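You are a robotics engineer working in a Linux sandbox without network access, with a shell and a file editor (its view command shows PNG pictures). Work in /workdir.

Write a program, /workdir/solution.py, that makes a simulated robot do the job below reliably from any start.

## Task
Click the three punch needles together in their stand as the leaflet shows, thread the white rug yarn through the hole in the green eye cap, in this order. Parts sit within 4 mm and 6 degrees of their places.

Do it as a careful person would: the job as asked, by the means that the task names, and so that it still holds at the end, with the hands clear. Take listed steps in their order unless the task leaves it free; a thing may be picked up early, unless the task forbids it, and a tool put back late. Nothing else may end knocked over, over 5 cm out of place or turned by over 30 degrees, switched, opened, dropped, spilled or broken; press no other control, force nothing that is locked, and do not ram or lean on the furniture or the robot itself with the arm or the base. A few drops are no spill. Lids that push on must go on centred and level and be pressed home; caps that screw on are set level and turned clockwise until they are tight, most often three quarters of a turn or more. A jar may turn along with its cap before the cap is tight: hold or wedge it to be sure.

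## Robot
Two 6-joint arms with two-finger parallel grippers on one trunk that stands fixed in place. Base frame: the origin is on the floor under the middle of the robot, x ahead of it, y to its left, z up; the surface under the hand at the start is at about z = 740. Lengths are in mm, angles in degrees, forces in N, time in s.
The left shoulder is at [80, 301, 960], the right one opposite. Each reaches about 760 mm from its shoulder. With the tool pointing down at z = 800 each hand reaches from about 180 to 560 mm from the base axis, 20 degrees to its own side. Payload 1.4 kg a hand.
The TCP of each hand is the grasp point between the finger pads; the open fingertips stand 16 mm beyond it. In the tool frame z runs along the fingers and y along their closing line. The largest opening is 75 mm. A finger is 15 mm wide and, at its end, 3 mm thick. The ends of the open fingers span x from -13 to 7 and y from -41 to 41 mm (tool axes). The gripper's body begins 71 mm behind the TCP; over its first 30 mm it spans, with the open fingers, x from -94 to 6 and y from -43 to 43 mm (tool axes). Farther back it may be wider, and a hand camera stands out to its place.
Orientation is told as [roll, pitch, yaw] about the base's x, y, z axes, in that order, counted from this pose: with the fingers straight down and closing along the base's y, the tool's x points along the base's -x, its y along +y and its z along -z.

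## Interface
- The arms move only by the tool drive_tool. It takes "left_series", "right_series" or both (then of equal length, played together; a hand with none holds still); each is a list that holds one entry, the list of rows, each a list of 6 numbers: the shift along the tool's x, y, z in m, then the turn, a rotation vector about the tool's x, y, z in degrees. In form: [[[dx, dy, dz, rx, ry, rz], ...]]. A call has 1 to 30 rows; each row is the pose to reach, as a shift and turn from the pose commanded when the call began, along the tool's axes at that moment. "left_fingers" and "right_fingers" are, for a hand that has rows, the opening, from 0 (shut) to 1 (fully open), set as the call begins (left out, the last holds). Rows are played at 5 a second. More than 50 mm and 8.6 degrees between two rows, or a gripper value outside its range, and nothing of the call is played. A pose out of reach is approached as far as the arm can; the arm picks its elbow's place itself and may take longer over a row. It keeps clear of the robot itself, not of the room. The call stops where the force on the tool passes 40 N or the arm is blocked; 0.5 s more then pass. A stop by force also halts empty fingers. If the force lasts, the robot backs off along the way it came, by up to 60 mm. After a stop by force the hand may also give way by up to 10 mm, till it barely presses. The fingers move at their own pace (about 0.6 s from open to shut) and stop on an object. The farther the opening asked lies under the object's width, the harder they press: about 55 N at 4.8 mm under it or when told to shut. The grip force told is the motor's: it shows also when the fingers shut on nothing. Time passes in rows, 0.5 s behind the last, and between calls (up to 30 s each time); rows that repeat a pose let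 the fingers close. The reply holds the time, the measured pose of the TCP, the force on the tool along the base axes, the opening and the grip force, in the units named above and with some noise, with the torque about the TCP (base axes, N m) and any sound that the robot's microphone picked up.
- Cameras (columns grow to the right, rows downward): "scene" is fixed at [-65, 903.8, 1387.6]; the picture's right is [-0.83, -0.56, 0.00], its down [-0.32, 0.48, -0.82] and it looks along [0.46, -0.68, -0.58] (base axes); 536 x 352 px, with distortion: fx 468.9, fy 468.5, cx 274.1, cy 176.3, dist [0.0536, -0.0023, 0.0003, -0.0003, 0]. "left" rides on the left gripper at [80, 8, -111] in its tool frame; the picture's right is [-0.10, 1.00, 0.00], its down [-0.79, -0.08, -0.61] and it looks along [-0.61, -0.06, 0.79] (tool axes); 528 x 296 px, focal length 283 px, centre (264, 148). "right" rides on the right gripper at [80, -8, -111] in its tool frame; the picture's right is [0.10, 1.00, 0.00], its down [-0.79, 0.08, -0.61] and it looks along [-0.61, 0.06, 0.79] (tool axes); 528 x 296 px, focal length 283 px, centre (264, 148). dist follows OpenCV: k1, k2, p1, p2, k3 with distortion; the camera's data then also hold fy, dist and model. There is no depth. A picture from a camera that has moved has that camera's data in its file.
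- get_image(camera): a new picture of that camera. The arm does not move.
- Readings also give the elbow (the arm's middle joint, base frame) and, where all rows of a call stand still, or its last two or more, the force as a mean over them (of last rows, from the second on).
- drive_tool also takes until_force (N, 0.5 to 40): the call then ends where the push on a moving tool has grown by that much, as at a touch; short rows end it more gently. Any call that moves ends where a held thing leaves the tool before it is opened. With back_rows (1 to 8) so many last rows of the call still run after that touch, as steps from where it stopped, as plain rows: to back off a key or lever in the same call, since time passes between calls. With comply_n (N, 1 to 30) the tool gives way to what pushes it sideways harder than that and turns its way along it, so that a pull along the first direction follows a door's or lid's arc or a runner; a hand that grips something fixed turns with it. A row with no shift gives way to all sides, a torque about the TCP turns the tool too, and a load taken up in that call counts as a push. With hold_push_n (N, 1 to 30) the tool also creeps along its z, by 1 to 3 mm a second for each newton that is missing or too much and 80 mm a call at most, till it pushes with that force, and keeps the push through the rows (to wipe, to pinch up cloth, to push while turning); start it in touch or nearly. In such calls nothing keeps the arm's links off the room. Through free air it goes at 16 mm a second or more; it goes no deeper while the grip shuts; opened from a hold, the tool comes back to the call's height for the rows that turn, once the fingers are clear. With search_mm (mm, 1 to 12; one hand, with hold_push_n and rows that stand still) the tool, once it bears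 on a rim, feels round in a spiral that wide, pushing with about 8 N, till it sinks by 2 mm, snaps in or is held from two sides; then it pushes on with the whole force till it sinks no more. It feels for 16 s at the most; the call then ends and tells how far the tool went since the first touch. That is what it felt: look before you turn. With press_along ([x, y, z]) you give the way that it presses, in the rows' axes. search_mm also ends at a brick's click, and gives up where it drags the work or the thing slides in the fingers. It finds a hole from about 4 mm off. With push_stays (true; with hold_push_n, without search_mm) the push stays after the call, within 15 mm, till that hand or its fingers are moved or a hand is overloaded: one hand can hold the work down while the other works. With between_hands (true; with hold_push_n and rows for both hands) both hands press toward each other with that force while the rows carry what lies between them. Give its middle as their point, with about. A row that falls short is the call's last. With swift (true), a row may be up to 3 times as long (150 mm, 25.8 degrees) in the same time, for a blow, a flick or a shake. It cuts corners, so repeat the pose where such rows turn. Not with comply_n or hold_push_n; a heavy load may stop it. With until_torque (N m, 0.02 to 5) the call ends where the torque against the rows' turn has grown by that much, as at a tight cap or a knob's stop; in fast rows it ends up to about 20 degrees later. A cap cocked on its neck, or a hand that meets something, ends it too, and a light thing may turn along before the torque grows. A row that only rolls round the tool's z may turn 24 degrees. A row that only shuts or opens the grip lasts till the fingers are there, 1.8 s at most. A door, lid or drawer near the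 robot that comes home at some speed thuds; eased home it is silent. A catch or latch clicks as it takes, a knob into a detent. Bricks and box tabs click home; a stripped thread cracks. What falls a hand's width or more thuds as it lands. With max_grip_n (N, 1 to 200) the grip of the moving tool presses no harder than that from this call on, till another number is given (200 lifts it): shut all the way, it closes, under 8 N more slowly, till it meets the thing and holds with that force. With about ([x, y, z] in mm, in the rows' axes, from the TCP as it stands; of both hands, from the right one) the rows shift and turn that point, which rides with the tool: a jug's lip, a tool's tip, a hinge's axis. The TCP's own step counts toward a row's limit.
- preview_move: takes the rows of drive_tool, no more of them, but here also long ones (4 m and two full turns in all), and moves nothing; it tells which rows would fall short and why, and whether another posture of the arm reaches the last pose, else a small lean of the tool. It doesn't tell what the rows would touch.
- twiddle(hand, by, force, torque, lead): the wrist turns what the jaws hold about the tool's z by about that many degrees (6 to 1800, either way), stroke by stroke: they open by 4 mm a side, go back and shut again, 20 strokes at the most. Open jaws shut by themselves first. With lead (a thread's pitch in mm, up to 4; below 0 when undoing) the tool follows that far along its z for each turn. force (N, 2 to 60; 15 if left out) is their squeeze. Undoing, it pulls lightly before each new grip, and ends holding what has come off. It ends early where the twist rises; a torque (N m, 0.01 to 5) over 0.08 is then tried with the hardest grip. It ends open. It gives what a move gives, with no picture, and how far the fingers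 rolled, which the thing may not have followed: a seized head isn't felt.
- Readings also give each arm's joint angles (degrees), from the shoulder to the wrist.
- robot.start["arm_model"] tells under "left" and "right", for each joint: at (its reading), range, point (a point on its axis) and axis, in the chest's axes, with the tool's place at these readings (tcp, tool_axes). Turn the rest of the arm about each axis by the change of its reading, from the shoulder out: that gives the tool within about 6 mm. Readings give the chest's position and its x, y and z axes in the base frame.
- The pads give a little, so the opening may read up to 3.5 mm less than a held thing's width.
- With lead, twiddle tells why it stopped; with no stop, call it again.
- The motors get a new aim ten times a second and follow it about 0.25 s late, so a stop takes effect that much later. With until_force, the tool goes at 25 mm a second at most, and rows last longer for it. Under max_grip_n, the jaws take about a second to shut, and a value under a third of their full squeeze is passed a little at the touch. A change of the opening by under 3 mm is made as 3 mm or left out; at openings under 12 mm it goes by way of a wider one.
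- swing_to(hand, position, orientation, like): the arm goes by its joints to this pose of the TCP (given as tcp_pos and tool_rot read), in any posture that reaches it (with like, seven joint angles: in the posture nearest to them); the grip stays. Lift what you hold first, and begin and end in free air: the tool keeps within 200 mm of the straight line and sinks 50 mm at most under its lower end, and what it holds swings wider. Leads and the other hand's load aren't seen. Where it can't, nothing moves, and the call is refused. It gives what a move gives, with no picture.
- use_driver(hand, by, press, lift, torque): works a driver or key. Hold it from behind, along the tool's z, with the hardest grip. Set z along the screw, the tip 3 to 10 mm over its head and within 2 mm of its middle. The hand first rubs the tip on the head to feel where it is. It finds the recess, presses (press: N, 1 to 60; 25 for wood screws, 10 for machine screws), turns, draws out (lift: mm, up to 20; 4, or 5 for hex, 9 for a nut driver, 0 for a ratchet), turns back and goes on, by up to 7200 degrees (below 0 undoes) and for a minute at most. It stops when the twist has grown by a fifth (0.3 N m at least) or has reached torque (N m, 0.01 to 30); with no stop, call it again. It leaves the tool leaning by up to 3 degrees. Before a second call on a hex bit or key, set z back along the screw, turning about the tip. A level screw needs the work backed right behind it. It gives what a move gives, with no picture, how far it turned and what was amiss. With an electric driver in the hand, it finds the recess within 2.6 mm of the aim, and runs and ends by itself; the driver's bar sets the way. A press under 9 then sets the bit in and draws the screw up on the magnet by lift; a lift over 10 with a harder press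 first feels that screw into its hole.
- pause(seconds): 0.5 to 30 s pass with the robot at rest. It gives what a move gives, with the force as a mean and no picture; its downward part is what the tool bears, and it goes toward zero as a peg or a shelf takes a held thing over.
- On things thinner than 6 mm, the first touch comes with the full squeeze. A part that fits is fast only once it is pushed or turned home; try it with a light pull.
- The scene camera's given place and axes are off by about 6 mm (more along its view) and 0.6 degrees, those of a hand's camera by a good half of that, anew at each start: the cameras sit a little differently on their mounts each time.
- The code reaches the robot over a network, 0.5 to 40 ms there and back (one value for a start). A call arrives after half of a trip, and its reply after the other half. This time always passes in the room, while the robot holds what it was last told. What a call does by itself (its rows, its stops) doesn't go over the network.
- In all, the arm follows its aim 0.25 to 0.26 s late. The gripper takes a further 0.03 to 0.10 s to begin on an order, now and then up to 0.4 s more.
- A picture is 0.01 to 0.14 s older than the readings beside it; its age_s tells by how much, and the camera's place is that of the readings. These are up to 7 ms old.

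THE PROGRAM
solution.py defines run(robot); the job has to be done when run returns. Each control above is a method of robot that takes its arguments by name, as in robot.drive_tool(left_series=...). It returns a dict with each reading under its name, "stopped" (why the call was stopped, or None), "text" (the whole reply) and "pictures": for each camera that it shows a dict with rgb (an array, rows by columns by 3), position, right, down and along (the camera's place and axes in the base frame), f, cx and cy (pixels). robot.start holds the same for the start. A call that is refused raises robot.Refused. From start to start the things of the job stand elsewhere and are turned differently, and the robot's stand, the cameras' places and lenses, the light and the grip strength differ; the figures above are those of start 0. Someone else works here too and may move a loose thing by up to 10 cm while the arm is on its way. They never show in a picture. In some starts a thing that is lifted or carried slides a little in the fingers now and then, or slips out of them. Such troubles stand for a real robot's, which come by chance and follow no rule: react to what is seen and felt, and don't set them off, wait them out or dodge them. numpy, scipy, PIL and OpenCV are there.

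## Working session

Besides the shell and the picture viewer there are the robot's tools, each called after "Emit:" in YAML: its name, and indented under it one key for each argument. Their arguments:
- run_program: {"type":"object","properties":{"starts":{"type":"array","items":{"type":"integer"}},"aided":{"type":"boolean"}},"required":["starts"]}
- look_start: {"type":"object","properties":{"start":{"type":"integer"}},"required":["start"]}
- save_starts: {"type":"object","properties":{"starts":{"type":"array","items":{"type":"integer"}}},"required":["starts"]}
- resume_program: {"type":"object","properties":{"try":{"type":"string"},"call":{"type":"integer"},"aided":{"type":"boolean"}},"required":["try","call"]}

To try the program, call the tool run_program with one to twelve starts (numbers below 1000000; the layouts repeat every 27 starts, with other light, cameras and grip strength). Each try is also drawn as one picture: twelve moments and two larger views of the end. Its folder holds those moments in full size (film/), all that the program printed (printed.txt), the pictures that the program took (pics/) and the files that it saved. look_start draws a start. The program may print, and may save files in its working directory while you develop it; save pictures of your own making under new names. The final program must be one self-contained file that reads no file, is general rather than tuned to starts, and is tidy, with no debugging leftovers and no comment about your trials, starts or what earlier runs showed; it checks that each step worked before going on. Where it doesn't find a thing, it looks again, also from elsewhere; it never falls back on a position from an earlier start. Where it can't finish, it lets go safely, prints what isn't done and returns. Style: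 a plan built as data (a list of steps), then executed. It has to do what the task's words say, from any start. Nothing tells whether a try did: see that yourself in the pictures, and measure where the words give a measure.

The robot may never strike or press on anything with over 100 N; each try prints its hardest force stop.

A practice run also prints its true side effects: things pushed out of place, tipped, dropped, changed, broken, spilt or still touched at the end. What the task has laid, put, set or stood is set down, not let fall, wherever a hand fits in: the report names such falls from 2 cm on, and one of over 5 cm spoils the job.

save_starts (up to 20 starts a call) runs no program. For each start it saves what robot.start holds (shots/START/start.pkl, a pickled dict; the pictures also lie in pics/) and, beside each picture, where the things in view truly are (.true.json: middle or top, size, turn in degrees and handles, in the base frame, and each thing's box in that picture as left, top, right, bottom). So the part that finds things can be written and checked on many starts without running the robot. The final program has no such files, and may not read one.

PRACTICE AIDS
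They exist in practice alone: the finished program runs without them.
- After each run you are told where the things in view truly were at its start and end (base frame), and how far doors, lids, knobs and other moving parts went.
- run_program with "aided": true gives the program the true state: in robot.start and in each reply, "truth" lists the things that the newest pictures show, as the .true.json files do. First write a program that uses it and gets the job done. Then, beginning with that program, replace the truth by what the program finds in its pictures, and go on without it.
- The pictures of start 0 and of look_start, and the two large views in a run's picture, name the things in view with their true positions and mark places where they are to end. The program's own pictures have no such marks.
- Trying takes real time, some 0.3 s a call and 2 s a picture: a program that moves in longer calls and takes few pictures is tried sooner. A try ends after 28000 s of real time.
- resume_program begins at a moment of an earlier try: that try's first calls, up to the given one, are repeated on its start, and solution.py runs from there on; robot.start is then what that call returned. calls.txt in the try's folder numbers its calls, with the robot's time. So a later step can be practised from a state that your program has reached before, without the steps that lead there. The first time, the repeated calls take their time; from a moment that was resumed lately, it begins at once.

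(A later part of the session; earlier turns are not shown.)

```bash
cd /workdir && cat src/p0_head.py src/p2_room.py src/p4_things.py src/p5_belief.py src/p6_arm.py
```

```text
"""Click three punch needles together in their stand and thread the green one."""

import itertools
import math
from dataclasses import dataclass, replace

import cv2
import numpy as np
from scipy import ndimage
from scipy.linalg import block_diag
from scipy.sparse.csgraph import dijkstra
from scipy.spatial import ConvexHull
from scipy.spatial.transform import Rotation
# ---------------------------------------------------------------- clearance

@dataclass
class Box:
    place: np.ndarray
    size: np.ndarray

    def distance(self, points):
        d = np.abs((points - pos(self.place)) @ rot(self.place)) - np.asarray(self.size) / 2
        return norm(np.maximum(d, 0)) + np.minimum(d.max(-1), 0)

    def bounds(self):
        return pos(self.place), norm(np.asarray(self.size)) / 2


@dataclass
class Rod:
    start: np.ndarray
    end: np.ndarray
    radius: float

    def distance(self, points):
        along = self.end - self.start
        t = np.clip((points - self.start) @ along / max(along @ along, 1e-9), 0, 1)
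        return norm(points - self.start - t[..., None] * along) - self.radius

    def bounds(self):
        return (self.start + self.end) / 2, norm(self.end - self.start) / 2 + self.radius


@dataclass
class Lathe:
    """A stack of cylinders (low, high, radius) about the z of its place."""
    place: np.ndarray
    stages: np.ndarray

    def distance(self, points):
        local = (points - pos(self.place)) @ rot(self.place)
        low, high, radius = self.stages.T
        out = np.hypot(local[..., :1], local[..., 1:2]) - radius
        along = np.maximum(low - local[..., 2:], local[..., 2:] - high)
        return (np.hypot(np.maximum(out, 0), np.maximum(along, 0)) + np.minimum(np.maximum(out, along), 0)).min(-1)

    def bounds(self):
        return pos(self.place), math.hypot(np.abs(self.stages[:, :2]).max(), self.stages[:, 2].max())


FINGER_SECTIONS = (  # z, least and greatest x, thickness
    (15.2, -8.3, 5.8, 2.6), (9, -12.5, 6.3, 3.4), (1, -18, 6.8, 4.4), (-7, -23, 7.3, 5.4), (-15, -28, 7.6, 6.5),
    (-26, -36, 7.6, 11.3), (-40, -46, 7.6, 17.3), (-52, -66, 7.6, 22), (-62, -94, 7.6, 23))


def gripper_balls(hand, gap):
    """Balls (x, y, z, radius) that outline the gripper in its tool frame."""
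    balls = []
    for z, back, front, thick in FINGER_SECTIONS:
        for x in np.linspace(back, front, 2 + int((front - back) / (10 if z > -20 else 20))):
            balls += [(x, s * (gap / 2 + y), z, 0) for s in (-1, 1) for y in (0, thick)]
    for x, y in itertools.product((-82, -57, -31, -6), (-31, -10, 10, 31)):
        balls += [(x, y, -74, 13), (x, y, -88, 13)]
    balls += [(-44, 0, z, 31) for z in (-115, -145, -175)]
    balls += [(x, 8 * SIDE[hand], -115, 7) for x in (0, 20, 40, 60)]
    balls += [(88, 8 * SIDE[hand], -121, 22)]
    return np.array(balls, float)


def link_balls(hand, q):
    """Centres and radii of balls that outline the arm's links, from the wrist to the shoulder."""
    shoulder, elbow, pitch, wrist, link, _ = arm_chain(hand, q)
    centres = [wrist + spin(link, [x, 0, 0]) for x in (45.0, 75.0)] + [wrist, (wrist + pitch) / 2, pitch]
    centres += [pitch + f * (elbow - pitch) for f in (0.2, 0.4, 0.6, 0.8, 1)]
    centres += [shoulder + f * (elbow - shoulder) for f in (0.75, 0.5)]
    return np.stack(centres, -2), np.array([42.0, 42, 38, 38, 46, 42, 42, 44, 50, 60, 45, 45])


def arm_shapes(hand, q, tool, gap):
    """An arm as an obstacle to the other one."""
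    shoulder, elbow, pitch, wrist, link, _ = arm_chain(hand, q)
    camera = carry(tool, [88, 8 * SIDE[hand], -121])
    return [Rod(shoulder, elbow, 55), Rod(elbow, pitch, 56), Rod(pitch, wrist, 46),
            Rod(wrist, wrist + spin(link, [70.0, 0, 0]), 46), Rod(wrist, carry(tool, [-44, 0, -120]), 33),
            Rod(carry(tool, [-20, 0, -115]), camera, 8), Rod(camera, camera, 22)] + finger_boxes(tool, gap)


def finger_boxes(tool, gap):
    boxes = [Box(tool @ at(-44, 0, -80), np.array([100, max(86, gap + 46), 38]))]
    for (z0, *_), (z1, back, front, thick) in zip(FINGER_SECTIONS, FINGER_SECTIONS[1:]):
        size = np.array([front - back, gap + 2 * thick, z0 - z1])
        boxes.append(Box(tool @ at((back + front) / 2, 0, (z0 + z1) / 2), size))
    return boxes


TRUNK = [Box(at(z=817), np.array([320.0, 870, 66])), *(Rod(arm_base(hand) - 120 * UP, arm_base(hand), 50) for hand in HANDS)]


def clearance(points, radii, obstacles, reach=60.0):
    """Distance of each ball to the obstacles, up to reach."""
    flat = points.reshape(-1, 3)
    room, sizes = np.full(len(flat), float(reach)), np.resize(radii, len(flat))
    squares = np.sum(flat**2, -1)
    for shape in obstacles:
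        centre, size = shape.bounds()
        near = squares - 2 * flat @ centre + centre @ centre < (size + reach + sizes) ** 2
        if near.any():
            room[near] = np.minimum(room[near], shape.distance(flat[near]) - sizes[near])
    return room.reshape(points.shape[:-1])


def body_room(hand, q, balls):
    """How far an arm with these balls at its hand stays from the robot's trunk and its own upper arm."""
    shoulder, elbow, *_, tool = arm_chain(hand, q)
    links, radii = link_balls(hand, q)
    balls = balls[(balls[:, 3] > 0) | (np.arange(len(balls)) % 5 == 0)]
    points, radii = np.concatenate([carry(tool, balls[:, :3]), links[..., :-2, :]], -2), np.append(balls[:, 3], radii[:-2])
    way, along = (points - shoulder[..., None, :])[..., :-6, :], unit(elbow - shoulder)[..., None, :]
    beside = norm(way - np.clip(np.sum(way * along, -1, keepdims=True), 0, UPPER_ARM) * along) - radii[:-6] - 55
    return np.minimum(clearance(points, radii, TRUNK, 30).min(-1), beside.min(-1))
# ---------------------------------------------------------------- the things of the job

STAND_SIZE = np.array([240.0, 90.0, 46.0])
STAND_TOP = TABLE + STAND_SIZE[2]
BLOCK_SIZE = np.array([160.0, 48.0, 40.0])
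HOLES = {"red": (-75.0, 8.0), "blue": (0.0, 8.0), "green": (75.0, 8.0)}
NEEDLE = {"red": 27.0, "blue": 31.0, "green": 34.0}
KINDS = ("point", "handle", "cap")
EYE_CENTRE, EYE_RADIUS = 13.0, 5.5


@dataclass
class Thing:
    """A rigid thing: what the cameras look for and the room it takes; its z is up when assembled."""
    name: str
    kind: str
    colour: str
    drums: list
    stages: np.ndarray = None

    def shape(self, place):
        if self.stages is None:
            return Box(place @ at(z=-STAND_SIZE[2] / 2), STAND_SIZE)
        return Lathe(place, self.stages)

    def middles(self):
        return np.array([(*drum.at, (drum.low + drum.high) / 2) for drum in self.drums])

    def trace(self, picture, place, span, shapes=()):
        own = [] if self.stages is None else [Lathe(place, self.stages + [0.4, -0.4, -0.8])]
        return Edges(picture, place, self.drums, span, [*shapes, *own])

    def lowest(self, place):
        """The height of its lowest point."""
        rise = place[..., 2, 2, None]
        low, high, radius = self.stages.T
        return place[..., 2, 3] + (np.minimum(low * rise, high * rise) - radius * np.sqrt(1.000001 - rise**2)).min(-1)


def make_part(kind, colour):
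    if kind == "point":
        tip = -7 - NEEDLE[colour]
        drums = [Drum(colour, -6.8, 6.8, 7.6), Drum("grey", tip + 2, -8, 1.5, "rod"), Drum("grey", 8, 16, 3, "rod")]
        stages = [(tip, -7, 1.5), (-7, 7, 8), (7, 17, 3)]
    elif kind == "handle":
        drums = [Drum(colour, -6.5, 9.5, 9.8, "band"), Drum(colour, -36.5, -32.3, 14.4, "band")]
        stages = [(-45, -40, 7), (-40, -36.5, 11), (-36.5, -32.3, 14.4), (-32.3, -26, 11), (-26, -6.5, 8.6),
                  (-6.5, 9.5, 9.8), (9.5, 31, 8.4), (31, 38, 11.5), (38, 45, 5)]
    else:
        drums = [Drum(colour, -6.5, 6.5, 11.8)]
        stages = [(-6.5, 6.5, 12), (6.5, 19.5, 1.5)]
    return Thing(f"{colour} {kind}", kind, colour, drums, np.array(stages, float))


PARTS = {part.name: part for part in (make_part(kind, colour) for kind in KINDS for colour in COLOURS)}
STAND = Thing("stand", "stand", "", [Drum(colour, 0, 0, radius, kind, HOLES[colour]) for colour in COLOURS
                                     for radius, kind in ((18, "disc"), (9, "hole"))])
THINGS = {"stand": STAND, **PARTS}


def part_balls(part, place):
    """Balls that cover a part."""
    balls = []
    for low, high, radius in part.stages:
        inset = min(radius, (high - low) / 2)
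        for z in np.linspace(low + inset, high - inset, 1 + int((high - low) / 7)):
            if radius < 1.6 * inset:
                balls.append((0, 0, z, radius))
            else:
                balls += [(*heading(a)[:2] * (radius - inset), z, inset) for a in range(0, 360, 45)]
    balls = np.array(balls, float)
    return np.column_stack([carry(place, balls[:, :3]), balls[:, 3]])


def eye_roll(picture, place):
    """The roll that turns a cap's x along the hole of its eye, and how plainly the picture shows that."""
    rgb = cv2.GaussianBlur(picture.rgb, (0, 0), 0.5)
    steel = np.clip(1.2 - 2.2 * (rgb.max(-1) - rgb.min(-1)) / (rgb.max(-1) + 25), 0, 1)
    ring = EYE_CENTRE * UP + EYE_RADIUS * heading(np.arange(-50.0, 231, 10))[:, [2, 0, 1]]
    rolls, shifts = np.arange(-90.0, 90, 2), np.array(list(itertools.product(np.linspace(-1.2, 1.2, 5), repeat=2)))
    on, left, right = (lookup(steel, picture.project(carry(rolled(place, rolls), ring + [side, 0, 0]))
                              + shifts[:, None, None]).mean(-1) for side in (0, -2.6, 2.6))
    scores = ndimage.gaussian_filter1d((on - (left + right) / 4).max(0), 1.5, mode="wrap")
    return rolls[scores.argmax()], scores.max() - np.median(scores)
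# ---------------------------------------------------------------- estimating where everything is

ARM_ERRORS = {  # mean and spread of what makes a tool lie off its reading
    "base": ((0, 0, -3, 0, -0.9, 0), (12, 5, 5, 0.5, 0.5, 0.5)),
    "zero": ((0, 0, 0, 0, 0, 0), (0.6, 0.6, 0.5, 2.6, 2, 2.6)),
    "bend": ((0, 0.03, 0.04, 0.4, 0.6, 0.07), (0.001, 0.03, 0.03, 0.25, 0.25, 0.1)),
    "flange": ((0, 0, 0, 0, 0, 0), (1, 1, 1, 0.3, 0.3, 0.3)),
    "drift": ((0, 0, 0, 0, 0, 0), (0.4, 0.4, 0.4, 0.08, 0.08, 0.08)),
}
SCENE_SPREAD = (8, 8, 12, 0.8, 0.8, 0.8)


class Belief:
    """One Gaussian over the errors of the arms and the scene camera and the places of the things."""

    def __init__(self, scene_told, mounts):
        self.mean, self.cov = np.zeros(0), np.zeros((0, 0))
        self.slots, self.frames, self.mounts = {}, {}, mounts
        for hand, (error, (mean, spread)) in itertools.product(HANDS, ARM_ERRORS.items()):
            self.renew((hand, error), spread, mean)
        self.put("scene", scene_told, SCENE_SPREAD)

    def renew(self, key, spread, mean=0.0):
        if key not in self.slots:
            self.slots[key] = slice(len(self.mean), len(self.mean) + 6)
            self.mean, self.cov = np.append(self.mean, np.zeros(6)), block_diag(self.cov, np.eye(6))
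        slot = self.slots[key]
        self.mean[slot] = mean
        self.cov[slot, :] = self.cov[:, slot] = 0
        self.cov[slot, slot] = np.diag(np.square(spread))

    def put(self, name, relative, spread, parent=None):
        """Start afresh on a thing, at a pose in the frame of its parent: the base, a hand or a thing."""
        self.frames[name] = parent, relative
        self.renew(name, spread)

    def loosen(self, key, spread):
        self.cov[self.slots[key], self.slots[key]] += np.diag(np.square(spread))

    def roll(self, name, degrees):
        """Turn the frame of a round thing about its own axis."""
        (parent, relative), slot, R = self.frames[name], self.slots[name], about(2, degrees)
        self.frames[name] = parent, relative @ pose(R, np.zeros(3))
        change = block_diag(R.T, R.T)
        self.mean[slot] = change @ self.mean[slot]
        self.cov[slot, :] = change @ self.cov[slot, :]
        self.cov[:, slot] = self.cov[:, slot] @ change.T

    def travel(self, hand, degrees):
        """An arm's local error fades as it moves on."""
        keep, slot = math.exp(-degrees / 60), self.slots[hand, "drift"]
        self.mean[slot] *= keep
        self.cov[slot, :] *= keep
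        self.cov[:, slot] *= keep
        self.loosen((hand, "drift"), np.multiply(ARM_ERRORS["drift"][1], math.sqrt(1 - keep**2)))

    def tool(self, hand, q, x=None):
        """The true pose of a tool at joint angles q."""
        base, zero, bend, flange, drift = ((self.mean if x is None else x)[..., self.slots[hand, error]]
                                           for error in ARM_ERRORS)
        foot = at(*arm_base(hand))
        bent = forward(hand, q + zero + bend * weight_torques(hand, q))
        return foot @ nudge(base) @ inverse(foot) @ bent @ nudge(flange + drift)

    def relative(self, name, x=None):
        return self.frames[name][1] @ nudge((self.mean if x is None else x)[..., self.slots[name]])

    def place(self, name, postures, x=None, known=None):
        known = {} if known is None else known
        if name not in known:
            if name in HANDS:
                known[name] = self.tool(name, postures[name], x)
            elif self.frames[name][0] is None:
                known[name] = self.relative(name, x)
            else:
                known[name] = self.place(self.frames[name][0], postures, x, known) @ self.relative(name, x)
        return known[name]

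    def camera(self, picture, x=None, known=None):
        return self.place(picture.camera, picture.postures, x, known) @ self.mounts.get(picture.camera, np.eye(4))

    def trials(self, x):
        return x + 1e-3 * np.vstack([np.zeros(len(x)), np.eye(len(x))])

    def spread_between(self, poses):
        """Covariance of a nudge of the first pose, given the poses of all trial states."""
        J = offset_of(poses[0], poses[1:]).T / 1e-3
        return J @ self.cov @ J.T

    def doubts(self, picture, names):
        """For each thing, the covariance of its pose as seen from the picture's camera."""
        x, known = self.trials(self.mean), {}
        back = inverse(self.camera(picture, x, known))
        return {name: self.spread_between(back @ self.place(name, picture.postures, x, known)) for name in names}

    def absorb(self, views, shake=0.3, rounds=2):
        """Take in pictures with their sightings; shake scales the error that each picture has on its own."""
        size, x = len(self.mean), self.mean.copy()
        prior = np.linalg.inv(self.cov)
        own = shake * np.array(ARM_ERRORS["drift"][1])
        shakes = np.zeros((len(views), 6))
        for turn_number in range(rounds):
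            H, g, eliminated = prior.copy(), prior @ (self.mean - x), []
            for (picture, sightings), now in zip(views, shakes):
                trial, known = self.trials(np.concatenate([x, now])), {}
                back = inverse(self.camera(picture, trial, known) @ nudge(trial[:, size:] * own))
                A, b = block_diag(np.zeros((size, size)), np.eye(6)), np.concatenate([np.zeros(size), -now])
                for name, sighting in sightings.items():
                    r = sighting.residuals(back @ self.place(name, picture.postures, trial, known))
                    J = (r[1:] - r[0]).T / 1e-3
                    weight = 1 / (1 + r[0] @ r[0] / 30) if turn_number > rounds // 2 - 1 else 1.0
                    A, b = A + weight * J.T @ J, b - weight * J.T @ r[0]
                solved = np.linalg.solve(A[size:, size:], np.column_stack([A[size:, :size], b[size:]]))
                H += A[:size, :size] - A[:size, size:] @ solved[:, :size]
                g += b[:size] - A[:size, size:] @ solved[:, size]
                eliminated.append(solved)
            step = np.linalg.solve(H, g)
            x += step
            shakes += [solved[:, size] - solved[:, :size] @ step for solved in eliminated]
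        self.mean, self.cov = x, np.linalg.inv((H + H.T) / 2)
        for (picture, _), now in zip(views, shakes):
            picture.place = self.camera(picture) @ nudge(now * own)
# ---------------------------------------------------------------- moving an arm

DEAD_BAND = np.array([0.25, 0.85, 0.48, 0.46, 0.39, 0.39])  # degrees by which friction holds a joint off its aim
PLAY = np.array([0.19, 0.06, 0.02, 0.04, 0.08, 0.08])  # degrees of slack behind the motor
SCATTER = np.array([0.12, 0.2, 0.15, 0.18, 0.12, 0.12])  # degrees by which a short step of a joint misses
STRICT, LAX = np.array([1, 1, 0.6, 0.7, 0.7, 0.5]), np.array([1, 1, 1, 0.1, 0.1, 0.1])  # weights on shift and turn
STIFFNESS = np.radians([75.0, 75, 75, 15, 11, 11])  # N m for each degree
FULL_GAP = 75.0


class Trouble(Exception):
    """A step did not work out; undone names what has to be done over because of that."""

    def __init__(self, words, undone=None):
        super().__init__(words)
        self.undone = undone


class Arm:
    """Drives one arm along true paths, making up for the friction and slack of its joints."""

    def __init__(self, robot, hand, belief):
        self.robot, self.hand, self.belief = robot, hand, belief
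        self.slack, self.snaps, self.bumps, self.grip = np.zeros(6), 0, [], None
        self.read(robot.start)
        self.aim = self.motor.copy()
        self.opening = self.gap

    def read(self, reply):
        def reading(name):
            return reply[f"{self.hand}_{name}"]

        self.told = pose(told_rotation(reading("tool_rot")), reading("tcp_pos"))
        self.motor = np.delete(reading("joint angles"), 2)
        self.sharpen(self.told)
        self.gap = reading("finger_gap")
        self.force = np.array(reply.get(f"{self.hand}_mean force") or reading("ft_force"))
        self.torque = np.array(reading("ft_torque"))
        self.text = reply["text"]
        self.snaps += "snap" in str(reply.get("heard"))

    def sharpen(self, told):
        """A told pose gives the joint angles more finely than their own readings."""
        exact = solve_joints(self.hand, told)
        if np.all(np.abs(exact - self.motor) < 0.6):
            self.motor = exact

    @property
    def q(self):
        return self.motor - self.slack

    @property
    def tool(self):
        return self.belief.tool(self.hand, self.q)

    def joints_for(self, T, near=None):
        """Joint angles that put the true tool at poses T; NaN where there are none."""
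        q = np.broadcast_to(self.q if near is None else near, T.shape[:-2] + (6,))
        for _ in range(3):
            found = solve_joints(self.hand, T @ inverse(self.belief.tool(self.hand, q)) @ forward(self.hand, q))
            q = np.where(np.isnan(found), q, found)
        return found

    def send(self, aims, **options):
        """Play joint aims as rows, with more between those that lie too far apart."""
        aims = np.vstack([self.aim, aims])
        steps = offset_of(forward(self.hand, aims[:-1]), forward(self.hand, aims[1:]))
        counts = 1 + np.maximum(norm(steps[:, :3]) / 44, norm(steps[:, 3:]) / 7.6).astype(int)
        aims = np.vstack([np.linspace(a, b, count + 1)[1:] for a, b, count in zip(aims, aims[1:], counts)])
        for rows in np.split(aims, range(30, len(aims), 30)):
            before = self.motor
            moves = offset_of(forward(self.hand, self.aim), forward(self.hand, rows)) * [1e-3, 1e-3, 1e-3, 1, 1, 1]
            reply = self.robot.drive_tool(**{f"{self.hand}_series": [moves.tolist()]}, **options)
            self.read(reply)
            self.slack = np.clip(self.slack + self.motor - before, -PLAY, PLAY)
            self.belief.travel(self.hand, np.abs(self.motor - before).sum())
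            self.aim = rows[-1].copy()
            if reply["stopped"] or "out of reach" in self.text:
                self.aim = self.motor.copy()
                self.bumps.append(self.tool)
                raise Trouble(f"the {self.hand} arm stopped short")

    def follow(self, path, free=True, **options):
        """Take the joints through a path, a row for each of its points; free says that it ends in free air."""
        for begin in range(0, len(path), 29):
            lead = np.clip(self.aim - self.q, -DEAD_BAND - PLAY, DEAD_BAND + PLAY)
            turning, run, aims = self.q, np.zeros(6), []
            for q in path[begin:begin + 29]:
                step = np.where(np.abs(q - turning) > 0.03, q - turning, 0)
                lead = np.where(step != 0, np.sign(step) * (DEAD_BAND + PLAY), lead)
                run = np.where(step * run < 0, step, run + step)
                turning = turning + step
                aims.append(turning + lead)
            self.send(np.array(aims + aims[-1:]), **options)
            self.slack = np.where(np.abs(run) > 0.6, np.sign(run) * PLAY, self.slack)
            if free and norm(self.force) < 8:
                off = self.motor + (np.abs(run) > 0.6) * np.sign(run) * DEAD_BAND - self.aim
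                usual = np.where(np.abs(run) > 0.6, 0.3, DEAD_BAND + 0.3)
                self.aim += off - np.clip(off, -usual, usual)

    def paced(self, path, pace):
        """Rows along a finely divided joint path, easing in and out; pace is the longest step in mm."""
        tools = forward(self.hand, path)
        steps = offset_of(tools[:-1], tools[1:])
        effort = np.max([norm(steps[:, :3]) / pace, norm(steps[:, 3:]) / min(5.8, 0.4 * pace),
                         np.abs(np.diff(path, axis=0)).max(-1) / 8], 0)
        done = np.concatenate([[0], np.cumsum(effort + 1e-9)])
        count = int(done[-1] + 1.5) + 1
        speed = np.minimum(1, np.minimum(np.arange(count) + 0.8, np.arange(count)[::-1] + 0.8) / 2)
        marks = np.cumsum(speed) / speed.sum() * done[-1]
        return np.column_stack([np.interp(marks, done, angles) for angles in path.T])

    def swing(self, stations, pace=32.0):
        """Go by the joints through the given postures."""
        rows, last = [], self.q
        for q in stations:
            rows.append(self.paced(np.linspace(last, q, 24), pace))
            last = q
        self.follow(np.vstack(rows))

    def slide(self, *goals, pace=12.0, **options):
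        """Take the tool along straight lines through true poses."""
        rows, last = [], self.tool
        for goal in goals:
            path = self.joints_for(blend(last, goal, np.linspace(0, 1, 16)))
            if not joint_room(path[1:]).min() > -1.5:
                raise Trouble(f"the {self.hand} arm cannot reach along that line")
            rows.append(self.paced(path, pace))
            last = goal
        self.follow(np.vstack(rows), **options)

    def miss(self, goal, point):
        """The shift of a point of the tool and the turn, in base axes, that are still missing to a true pose."""
        return np.concatenate([carry(goal, point) - carry(self.tool, point), turn_of(rot(goal) @ rot(self.tool).T)])

    def rates(self, point):
        """Shift of a point of the tool (mm) and turn (degrees) in base axes for a degree of each joint."""
        J = jacobian(self.hand, self.q)
        lever = spin(rot(self.tool), point)
        return np.vstack([np.radians(1000 * J[:3] + np.cross(J[3:].T, lever).T), J[3:]])

    def creep(self, goal, point=(0, 0, 0), weights=STRICT, rows=1):
        """One short step toward a true pose, by as few joints as will do, since each one that moves adds scatter."""
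        J, miss = self.rates(point) * weights[:, None], self.miss(goal, point) * weights
        used = np.array(list(itertools.product((0, 1), repeat=6)))
        steps = np.linalg.pinv(J * used[:, None]) @ miss * used
        step = steps[np.argmin(norm(steps @ J.T - miss) ** 2 + used @ (SCATTER * norm(J.T)) ** 2)]
        way, lead = np.sign(step), self.aim - self.motor
        lead = np.where(way * lead > 0.6 * DEAD_BAND, lead, way * DEAD_BAND)
        taut = np.where(step != 0, self.q + way * PLAY + lead, self.aim)
        if step.any():
            self.send(np.linspace(taut + step, taut, rows)[::-1])

    def settle(self, goal, point=(0, 0, 0), within=0.6, weights=STRICT):
        """Creep on until a point of the tool is where a true pose has it; each try is content with a little less."""
        for allowed in within + 0.07 * np.arange(16):
            if norm(self.miss(goal, point) * weights * [1, 1, 1, 0.6, 0.6, 0.6]) < allowed:
                break
            self.creep(goal, point, weights)
            if norm(self.force) > 12 and norm(self.miss(goal, point)[:3]) > 2.5:
                self.bumps.append(self.tool)
                raise Trouble(f"something is in the way of the {self.hand} hand")

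    def lean(self, force, goal, point):
        """One step toward pressing straight down with a force at a point of the tool, which keeps the goal's attitude."""
        J = self.rates(point)
        torque = np.degrees(J[:3].T @ np.clip(self.force - force * UP, -5, 5)) / 1000
        upright = np.linalg.solve(J, self.miss(goal, point) * [0, 0, 0, 0.5, 0.5, 0.5])
        aims = np.linspace(self.aim, self.aim + 0.7 * torque / STIFFNESS + upright, 4)
        self.send(aims[[1, 2, 3, 3, 3, 3]])

    def hold_still(self, rows=3, **options):
        self.send(np.tile(self.aim, (rows, 1)), **options)

    def set_fingers(self, opening, **options):
        self.opening = opening
        self.hold_still(1, **{f"{self.hand}_fingers": float(np.clip(opening / FULL_GAP, 0, 1))}, **options)
```

```bash
cd /workdir && cat src/p7_cell.py src/p9_grasps.py
```

```text
# ---------------------------------------------------------------- the work place: arms, cameras and what is known

PARK = np.array([-55.0, -10, 110, 70, 90, 0])
UNSURVEYED = [Box(at(700, 200, TABLE), np.array([1100, 1600, 170])),
              Box(pose(about(1, -54), [740, 200, 873]), np.array([440, 800, 60])),
              Box(at(900, 200, 880), np.array([300, 800, 280]))]


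class Cell:
    def __init__(self, robot):
        self.robot = robot
        first = {name: Picture(data, name) for name, data in robot.start["pictures"].items()}
        self.belief = Belief(first["scene"].told, {})
        self.arms = {hand: Arm(robot, hand, self.belief) for hand in HANDS}
        self.told_mounts = {hand: inverse(self.arms[hand].told) @ first[hand].told for hand in HANDS}
        self.belief.mounts.update(self.told_mounts)
        self.furniture = {"unsurveyed": UNSURVEYED}
        self.last_seen, self.span = {}, None
        self.yarn, self.yarn_hand, self.yarn_way, self.far_end = None, None, None, None
        self.rng = np.random.default_rng(0)

    @property
    def postures(self):
        return {hand: arm.q for hand, arm in self.arms.items()}

    def known(self):
        return [name for name in THINGS if name in self.belief.frames]

    def place(self, name):
        return self.belief.place(name, self.postures)

    def parent(self, name):
        return self.belief.frames[name][0]

    def held_by(self, hand):
        return [name for name in self.known() if self.parent(name) == hand]

    def borne_by(self, name):
        return [other for other in self.known() if self.parent(other) == name]

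    def forget(self, name):
        """Give up a part's place, and the places of those on it."""
        for other in self.borne_by(name):
            self.forget(other)
        self.last_seen[name] = pos(self.place(name))
        del self.belief.frames[name]

    def thing(self, name):
        """A thing with those of its features that the parts put together leave in sight."""
        thing = THINGS[name]
        if name == "stand":
            filled = [PARTS[point].colour for point in self.borne_by(name)]
            return replace(thing, drums=[drum for drum in thing.drums if drum.kind == "disc" or drum.colour not in filled])
        if thing.kind == "point" and self.place(name)[2, 2] > 0.9:
            drums = [replace(drum, slants=(40, 180)) for drum in thing.drums]
            drums += [Drum(thing.colour, 7, 7, 7.4, "disc", slants=(0, 40)), Drum("bright", 17, 17, 2.8, "disc", slants=(0, 55))]
            return replace(thing, drums=[] if self.borne_by(name) else drums[-1:] if self.parent(name) == "stand" else drums)
        return thing

    def shape(self, name):
        return THINGS[name].shape(self.place(name))

    def shapes(self, skip=()):
        """The things and the furniture, as obstacles."""
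        things = [self.shape(name) for name in self.known() if name not in skip]
        return things + [shape for name, shapes in self.furniture.items() if name not in skip for shape in shapes]

    def screens(self):
        """The furniture that can hide a part from a camera."""
        return self.furniture.get("point block", []) + self.furniture.get("leaflet", [])[:1]

    def arm_shapes(self, hand):
        arm = self.arms[hand]
        return arm_shapes(hand, arm.q, arm.tool, arm.gap)

    def obstacles(self, hand):
        return self.shapes(self.held_by(hand)) + self.arm_shapes(OTHER[hand])

    def hand_balls(self, hand):
        """The gripper and what it holds."""
        balls = [gripper_balls(hand, self.arms[hand].gap)]
        balls += [part_balls(THINGS[name], self.belief.relative(name)) for name in self.held_by(hand)]
        return np.vstack(balls)

    def arm_balls(self, hand, q, balls):
        """Centres and radii of the balls of a hand and its arm."""
        links, radii = link_balls(hand, q)
        return np.concatenate([carry(self.belief.tool(hand, q), balls[:, :3]), links], -2), np.append(balls[:, 3], radii)

    def rooms(self, hand, q, obstacles, balls, reach):
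        """How far each ball of the hand and the arm stays from the table, the trunk and the obstacles."""
        points, radii = self.arm_balls(hand, q, balls)
        rooms = np.minimum(clearance(points, radii, obstacles, reach), points[..., 2] - radii - TABLE)
        rooms[..., -1] = np.minimum(rooms[..., -1], 2 * body_room(hand, q, balls))
        return rooms

    def room(self, hand, q, obstacles, balls=None, reach=40.0):
        return self.rooms(hand, q, obstacles, self.hand_balls(hand) if balls is None else balls, reach).min(-1)

    def route(self, hand, goal, margin=22.0):
        """Postures that lead an arm to goal by straight joint moves, or None."""
        arm, obstacles, balls = self.arms[hand], self.obstacles(hand), self.hand_balls(hand)
        ends = np.array([arm.q, goal])
        tight = self.room(hand, ends, obstacles, balls)

        def free(a, b):
            way = np.linspace(a, b, 4 + int(np.abs(a - b) @ [0.5, 0.5, 0.4, 0.25, 0.2, 0.1]))
            gone = np.abs(way[:, None] - ends) @ [1, 1, 0.8, 0.5, 0.4, 0.2]
            needed = np.minimum(margin, (np.minimum(0.8 * tight, tight) - 0.5 + 0.7 * gone).min(-1))
            return np.all(self.room(hand, way, obstacles, balls, margin + 1) >= needed)

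        if free(*ends):
            return [goal]
        tools = self.belief.tool(hand, ends)
        lifts = self.rng.uniform([-120, -60, 30], [30, 60, 220], (30, 1, 3))
        mixed = ends[0] + self.rng.uniform(-0.1, 1.1, (120, 6)) * (ends[1] - ends[0])
        extra = np.vstack([arm.joints_for(shifted(tools, lifts)).reshape(-1, 6),
                           mixed + self.rng.normal([0, -20, 0, 5, 0, 0], [8, 18, 20, 20, 12, 10], (120, 6))])
        extra = extra[joint_room(extra) > 2]
        nodes = np.vstack([ends, extra[self.room(hand, extra, obstacles, balls, margin + 6) > margin + 5]])
        costs, checked = norm((nodes[:, None] - nodes) * [1, 1, 1, 0.7, 0.6, 0.4]) + 8, set()
        for _ in range(150):
            previous = dijkstra(costs, indices=0, return_predecessors=True)[1]
            if previous[1] < 0:
                break
            chain = [1]
            while chain[0] != 0:
                chain.insert(0, previous[chain[0]])
            for a, b in zip(chain, chain[1:]):
                if (a, b) not in checked and not free(nodes[a], nodes[b]):
                    costs[a, b] = costs[b, a] = 0
                    break
                checked.add((a, b))
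            else:
                return list(nodes[chain[1:]])
        return None

    def go(self, hand, goal, pace=32.0):
        """Take an arm to a posture round everything that is known."""
        if joint_room(goal) < -1.5:
            raise Trouble(f"the {hand} arm cannot reach there")
        if np.abs(goal - self.arms[hand].q).max() < 0.5:
            return
        stations = self.route(hand, goal) or self.route(hand, goal, 10.0)
        if stations is None:
            raise Trouble(f"no free way for the {hand} arm")
        self.arms[hand].swing(stations, pace)

    def park(self, hand):
        if np.abs(self.arms[hand].q - PARK).max() > 3:
            self.go(hand, PARK)

    def snap(self, camera):
        picture = Picture(self.robot.get_image(camera=camera)["pictures"][camera], camera)
        if camera in HANDS:
            self.arms[camera].sharpen(picture.told @ inverse(self.told_mounts[camera]))
            picture.gap = self.arms[camera].gap
        picture.postures = self.postures
        self.situate(picture)
        return picture

    def situate(self, picture):
        picture.place = self.belief.camera(picture)
        if picture.camera in HANDS:
            picture.screens = gripper_screens(self.belief.mounts[picture.camera], picture.gap)

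    def viewpoints(self, hand, targets, distances, slants, count, obstacles, margin=25.0):
        """Random free postures in which a hand's camera has a target in the clear upper middle of its view."""
        draw = self.rng.uniform
        slant = np.radians(draw(*slants, count))[:, None]
        ways = heading(draw(0, 360, count)) * np.sin(slant) - UP * np.cos(slant)
        aims = np.atleast_2d(targets)[self.rng.integers(len(np.atleast_2d(targets)), size=count)]
        cameras = pose(frame_along(ways) @ about(2, draw(0, 360, count)) @ about(0, -11),
                       aims - ways * np.exp(draw(*np.log(distances), count))[:, None])
        tools = cameras @ inverse(self.belief.mounts[hand])
        q = self.arms[hand].joints_for(tools[joint_room(solve_joints(hand, tools)) > 0][:4000])
        q = q[joint_room(q) > 6]
        q = q[self.room(hand, q, obstacles, reach=margin + 1) > margin]
        return q, self.belief.tool(hand, q) @ self.belief.mounts[hand]

    def best_view(self, target, slants, hands, rate, keep_off=()):
        """The hand and posture that best show a spot from close by along a free line of sight, or None."""
        offers = []
        for hand in hands:
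            obstacles = [*(self.shapes() if len(hands) > 1 else self.obstacles(hand)), *keep_off]
            q, cameras = self.viewpoints(hand, target, (115, 430), slants, 30000, obstacles, 20.0)
            sights, distances = unit(target - pos(cameras)), norm(target - pos(cameras))
            lines = target - sights[:, None] * np.geomspace(35, 170, 12)[:, None]
            scores = np.clip(clearance(lines, 0, obstacles, 15).min(-1) / 12, 0.01, 1) * rate(sights) / distances
            scores /= 1 + norm(q - self.arms[hand].q) / 500
            offers += [(scores[k], hand, q[k]) for k in np.argsort(-scores)[:1]]
        return max(offers, key=lambda offer: offer[0])[1:] if offers else None

    def view(self, target, slants, hands=HANDS, rate=lambda sights: 1):
        """Look at a spot; rate weighs the lines of sight. With both hands to choose from, the other one is parked."""
        best = self.best_view(target, slants, hands, rate) or self.best_view(target, (0, 80), hands, rate)
        if best is None:
            raise Trouble("no camera can be brought near")
        hand, q = best
        if len(hands) > 1:
            self.park(OTHER[hand])
        self.go(hand, q)
        return self.look(hand)

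    def sight(self, picture, name, doubt, shapes):
        """Look for a thing's outline in a picture near where it is believed to be."""
        thing, guess = self.thing(name), self.belief.place(name, picture.postures)
        distance = norm(picture.local(pos(guess)))
        width = np.clip(2 + 2.5 * math.sqrt(np.trace(doubt[:3, :3]) / 2) * picture.f[0] / distance, 3, 8)
        floor = np.diag(np.square([0.7, 0.7, 0.7, 0.7, 0.7, 0.7]))
        place, (edges,) = fit_outline(lambda place, span: [thing.trace(picture, place, span, shapes)], guess,
                                      np.linalg.inv(3 * doubt + floor), (width, max(width / 2, 2.5), 2))
        return Sighting(edges, place)

    def sightings(self, picture, names=None):
        """What a picture confirms of the known things, and which it should show but does not."""
        known = self.known()
        places = {name: self.belief.place(name, picture.postures) for name in known}
        names = [name for name in names or known if self.thing(name).drums
                 and picture.shows(carry(places[name], THINGS[name].middles()), -15).any()
                 and norm(picture.local(pos(places[name]))) < 650]
        found, missed, other_hand = {}, [], OTHER[picture.camera]
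        fixed = self.screens() + arm_shapes(
            other_hand, picture.postures[other_hand], self.belief.place(other_hand, picture.postures), self.arms[other_hand].gap)
        for name, doubt in self.belief.doubts(picture, names).items():
            shapes = [THINGS[other].shape(places[other]) for other in known if other != name]
            sighting = self.sight(picture, name, doubt, shapes + fixed)
            r = sighting.residuals(inverse(picture.place) @ places[name])
            surprise = r @ np.linalg.solve(sighting.root @ doubt @ sighting.root.T + np.eye(6), r)
            if sighting.hits >= max(10, 0.45 * sighting.looked) and surprise < 40:
                found[name] = sighting
            elif sighting.looked >= 20:
                missed.append(name)
        return found, missed

    def look(self, hand):
        """Take a picture and learn from it; it keeps the names of what it found and missed."""
        picture = self.snap(hand)
        picture.found, picture.missed = self.sightings(picture)
        if picture.found:
            self.belief.absorb([(picture, picture.found)])
        return picture
# ---------------------------------------------------------------- choosing how to take a part

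FINGER_TIP = np.array([[5.6, 0, 15], [-8.1, 0, 15]])
HOVER = 50.0
ROLLS = np.arange(0.0, 360, 10)


@dataclass
class Grip:
    """How a kind of part is held."""
    width: float
    opening: float
    pad: tuple  # where its axis crosses the finger pads, in the tool frame
    middle: float  # the place on its axis that is held
    floor: float  # the fingertips stay above this place on its axis
    depth: float  # and reach at most so far past the axis when it lies on the table
    pitches: tuple  # angles between the fingers and its downward axis


GRIPS = {"point": Grip(15.5, 34, (-1.3, 0, 10.5), 0, -5, 6.1, (-90, -75, -65, -60, -55, -50, -45, -30, -15, 0, 15, 30, 50, 55, 60, 65, 75, 90)),
         "handle": Grip(19.6, 44, (-1.5, 0, 8), 1.5, -30, 10, (-90, -80, -70, -60, -52, -30, 0, 30, 52, 60, 70, 80, 90)),
         "cap": Grip(24, 44, (-1.3, 0, 10), 0, -4.4, 20, (-60, -50, -40, -30, -20, -10, 0, 10, 20, 30, 40, 50))}
PRESS_GRIPS = {"handle": Grip(10, 30, (-1.3, 0, 12), 41.5, 38.5, 20, (-30, -20, -10, 0, 10, 20, 30)),
               "cap": replace(GRIPS["cap"], pitches=(-30, -20, -10, 0, 10, 20, 30))}
SPARE_GRIPS = {"point": [Grip(3, 10, (-1.3, 0, 10), -22, -99, 6.1, (-90, -70, 75, 90))],
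               "handle": [Grip(17, 27, (-1.3, 0, 8), middle, -99, 10, (-90, -70, 75, 90)) for middle in (-17, 20)],
               "cap": []}
SEATED = {"point": 7, "handle": 52, "cap": 44.5}  # height of a part's origin over that of what it sits on


def hold_for(grip, pitch):
    """A part's pose in the tool frame when it is held at a pitch."""
    R = about(1, 180 + pitch)
    corners, past = FINGER_TIP - grip.pad, R[:, 0] * np.sign(R[2, 0]) * (abs(pitch) >= 45)
    along = max(grip.middle, grip.floor - (corners @ R[:, 2]).min())
    return pose(R, grip.pad - along * R[:, 2] + max(0, (corners @ past).max() - grip.depth) * past)


def support_of(name):
    part = PARTS[name]
    return {"point": "stand", "handle": f"{part.colour} point", "cap": f"{part.colour} handle"}[part.kind]


def seat_on_support(name):
    part = PARTS[name]
    return at(*(HOLES[part.colour] if part.kind == "point" else (0, 0)), SEATED[part.kind])


def ease(cell, hand, stations, opening, loose, firm=()):
    """From 0 (impossible) to 1, how easily a tool passes through each series of poses (station, series, 4, 4).

    It may come close to the firm shapes, whose places are well known, and keeps farther off the loose ones.
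    """
    if not stations.size:
        return np.zeros(0)
    q = cell.arms[hand].joints_for(stations)
    score = np.clip(joint_room(q).min(0) / 16 - 0.1, 0, 1) * (np.abs(np.diff(q, axis=0)).max((0, 2)) < 30)
    for bump in cell.arms[hand].bumps:
        offsets = offset_of(bump, stations)
        score /= 1 + 9 * ((norm(offsets[..., :3]) < 35) & (norm(offsets[..., 3:]) < 22)).any(0)
    balls = gripper_balls(hand, opening)
    wanted = np.concatenate([np.clip(2.4 - 0.08 * balls[:, 2], 1.2, 10), np.full(12, 20)])
    for postures in q:
        if (live := score > 0).any():
            rooms = cell.rooms(hand, postures[live], firm, balls, 21) / wanted
            score[live] = np.minimum(score[live], 1.4 * rooms.min(-1) - 0.4)
        if (live := score > 0).any():
            rooms = clearance(*cell.arm_balls(hand, postures[live], balls), loose, 26) / (wanted + 5)
            score[live] = np.minimum(score[live], rooms.min(-1) + 0.1)
    return np.maximum(score, 0)


def from_above(tools):
    return shifted(tools, np.array([0, HOVER / 2, HOVER])[:, None, None] * UP)


@dataclass
class Grasp:
    hand: str
    grip: Grip
    pitch: float
    roll: float  # of the hand round the part's axis
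    score: float


def seat_options(cell, hand, name, hold):
    """The ease of seating a held part at each roll."""
    tools = rolled(cell.place(support_of(name)) @ seat_on_support(name), ROLLS) @ inverse(hold)
    return ease(cell, hand, from_above(tools), GRIPS[PARTS[name].kind].opening,
                cell.shapes([name, "stand"]), [cell.shape("stand")])


def pick_options(cell, hand, name, places, hold, opening):
    """The ease of taking a part from each of some places, or of laying it there."""
    tools = places @ inverse(hold)
    scores = np.clip(1 - 2 * np.abs(tools[:, 2, 1]), 0, 1)
    scores[scores > 0] *= ease(cell, hand, from_above(tools[scores > 0]), opening, cell.shapes([name]))
    return scores


def seat_table(cell, name):
    """For each hand and pitch, the ease of seating a part that was taken at each roll."""
    grip, table = GRIPS[PARTS[name].kind], {}
    for hand, pitch in itertools.product(HANDS, grip.pitches):
        scores = seat_options(cell, hand, name, hold_for(grip, pitch))
        scores = np.minimum(scores, ndimage.uniform_filter1d(scores, 3, mode="wrap"))
        table[hand, pitch] = np.maximum(scores, np.roll(scores, len(ROLLS) // 2) if PARTS[name].kind == "cap" else scores.max())
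    return table


def pick_grasps(cell, name):
    """The grasps by which a part can be taken from where it is, the easiest first."""
    usual, places, grasps = GRIPS[PARTS[name].kind], rolled(cell.place(name), ROLLS), []
    grips = [(usual, 1), (replace(usual, opening=usual.width + 7), 0.4)]
    grips += [(grip, 0.25) for grip in SPARE_GRIPS[PARTS[name].kind] if abs(places[0, 2, 2]) < 0.5]
    for hand, (grip, liking) in itertools.product(HANDS, grips):
        for pitch in grip.pitches:
            scores = liking * pick_options(cell, hand, name, places, hold_for(grip, pitch), grip.opening)
            grasps += [Grasp(hand, grip, pitch, roll, score) for roll, score in zip(ROLLS, scores) if score > 0]
    return sorted(grasps, key=lambda grasp: -grasp.score)


def both(first, second):
    """The ease of doing two things."""
    return np.minimum(first, second) + 0.2 * first * second


def best_direct(name, grasps, table):
    """The grasp that serves best both to pick a part up and to seat it."""
    def seating(grasp):
        fit = grasp.grip not in SPARE_GRIPS[PARTS[name].kind]
        return table[grasp.hand, grasp.pitch][round(grasp.roll / 10)] if fit else 0

    return max((replace(grasp, score=both(grasp.score, seating(grasp))) for grasp in grasps), key=lambda grasp: grasp.score)


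def free_spots(cell, count, room, skip=()):
    """Random spots on the table, among the things of the job, with so much room round them."""
    low, high = cell.span
    spots = np.column_stack([cell.rng.uniform(low[:2], high[:2], (count, 2)), np.full(count, TABLE + 8)])
    return spots[clearance(spots, 0, cell.shapes(skip), room + 1) > room]


def relay_places(cell, name, table):
    """Free places on the table from which a part could be taken and seated, and how easily."""
    part, grip, places, scores = PARTS[name], GRIPS[PARTS[name].kind], [], []
    for hand in HANDS:
        pitches = [pitch for pitch in grip.pitches if (abs(pitch) >= 45) != (part.kind == "cap")]
        for pitch in sorted(pitches, key=lambda pitch: -table[hand, pitch].max())[:4]:
            spots = free_spots(cell, 900, 20 - part.stages[0, 0], [name])
            if cell.yarn is not None:
                spots = spots[norm(spots[:, None] - cell.yarn[::3]).min(-1) > 55]
            rolls = cell.rng.choice(ROLLS if part.kind == "cap" else [90, 270], len(spots))
            places.append(lying(part, spots, cell.rng.uniform(0, 360, len(spots))))
            scores.append(both(pick_options(cell, hand, name, rolled(places[-1], rolls), hold_for(grip, pitch), grip.opening),
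                               table[hand, pitch][np.round(rolls / 10).astype(int)]))
    return np.concatenate(places), np.concatenate(scores)


def plan_laying(cell, hand, name, hold, roll, places, scores):
    """The score and the pose of the best of some rated places for laying a part down that is held so."""
    best = np.argsort(-scores)[:400]
    rolls = np.array([roll, roll + 180] if PARTS[name].kind == "cap" else [90, 270])
    places = rolled(places[best, None], rolls).reshape(-1, 4, 4)
    scores = both(np.repeat(scores[best], 2) + 0.02, pick_options(cell, hand, name, places, hold, GRIPS[PARTS[name].kind].opening))
    scores /= 1 + norm(pos(places) - pos(cell.place(name))) / 2500
    return scores.max(), places[scores.argmax()]


def plan_relay(cell, name, grasps, table):
    """The best grasp for moving a part to where it can be taken better, and that place."""
    rated, offers, tried = relay_places(cell, name, table), [], set()
    for grasp in grasps:
        if (sort := (grasp.hand, grasp.pitch // 25, grasp.roll // 90)) not in tried and len(tried) < 10:
            tried.add(sort)
            score, place = plan_laying(cell, grasp.hand, name, hold_for(grasp.grip, grasp.pitch), grasp.roll, *rated)
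            offers.append((replace(grasp, score=both(grasp.score, score)), place))
    return max(offers, key=lambda offer: offer[0].score)


def plan_press(cell, name):
    """The grasp from above in which pressing down bends an arm least."""
    grip, place, grasps = PRESS_GRIPS[PARTS[name].kind], cell.place(name), []
    for hand, pitch in itertools.product(HANDS, grip.pitches):
        tools = rolled(place, ROLLS) @ inverse(hold_for(grip, pitch))
        scores = ease(cell, hand, from_above(tools), grip.opening, cell.shapes([name, "stand"]), [cell.shape("stand")])
        for roll, score, tool in zip(ROLLS[scores > 0], scores[scores > 0], tools[scores > 0]):
            bend = np.abs(jacobian(hand, cell.arms[hand].joints_for(tool))[2] / STIFFNESS)
            grasps.append(Grasp(hand, grip, pitch, roll, score / (1 + 5 * norm(bend)) / (1 + abs(pitch) / 60)))
    if not grasps:
        raise Trouble(f"no hand can get over the {name}")
    return max(grasps, key=lambda grasp: grasp.score * cell.rng.uniform(0.9, 1))
```

```bash
cd /workdir && ls runs/031_start0 | grep -v "^ck_\|^o[0-9]" ; ls runs/031_start0/pics | tail -8; ls runs/031_start0/film
```

```text
calls.txt
film
film.png
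log.txt
looks.pkl
pics
printed.txt
rec.pkl
solution.py
survey.pkl
y171_trace.png
y172_trace.png
y176_trace.png
y178_trace.png
y182_trace.png
735_left.json
735_left.png
737_left.json
737_left.png
750_left.json
750_left.png
753_left.json
753_left.png
00_0s.png
01_49s.png
02_92s.png
03_150s.png
04_217s.png
05_310s.png
06_388s.png
07_532s.png
08_733s.png
09_908s.png
10_1067s.png
11_1191s.png
```

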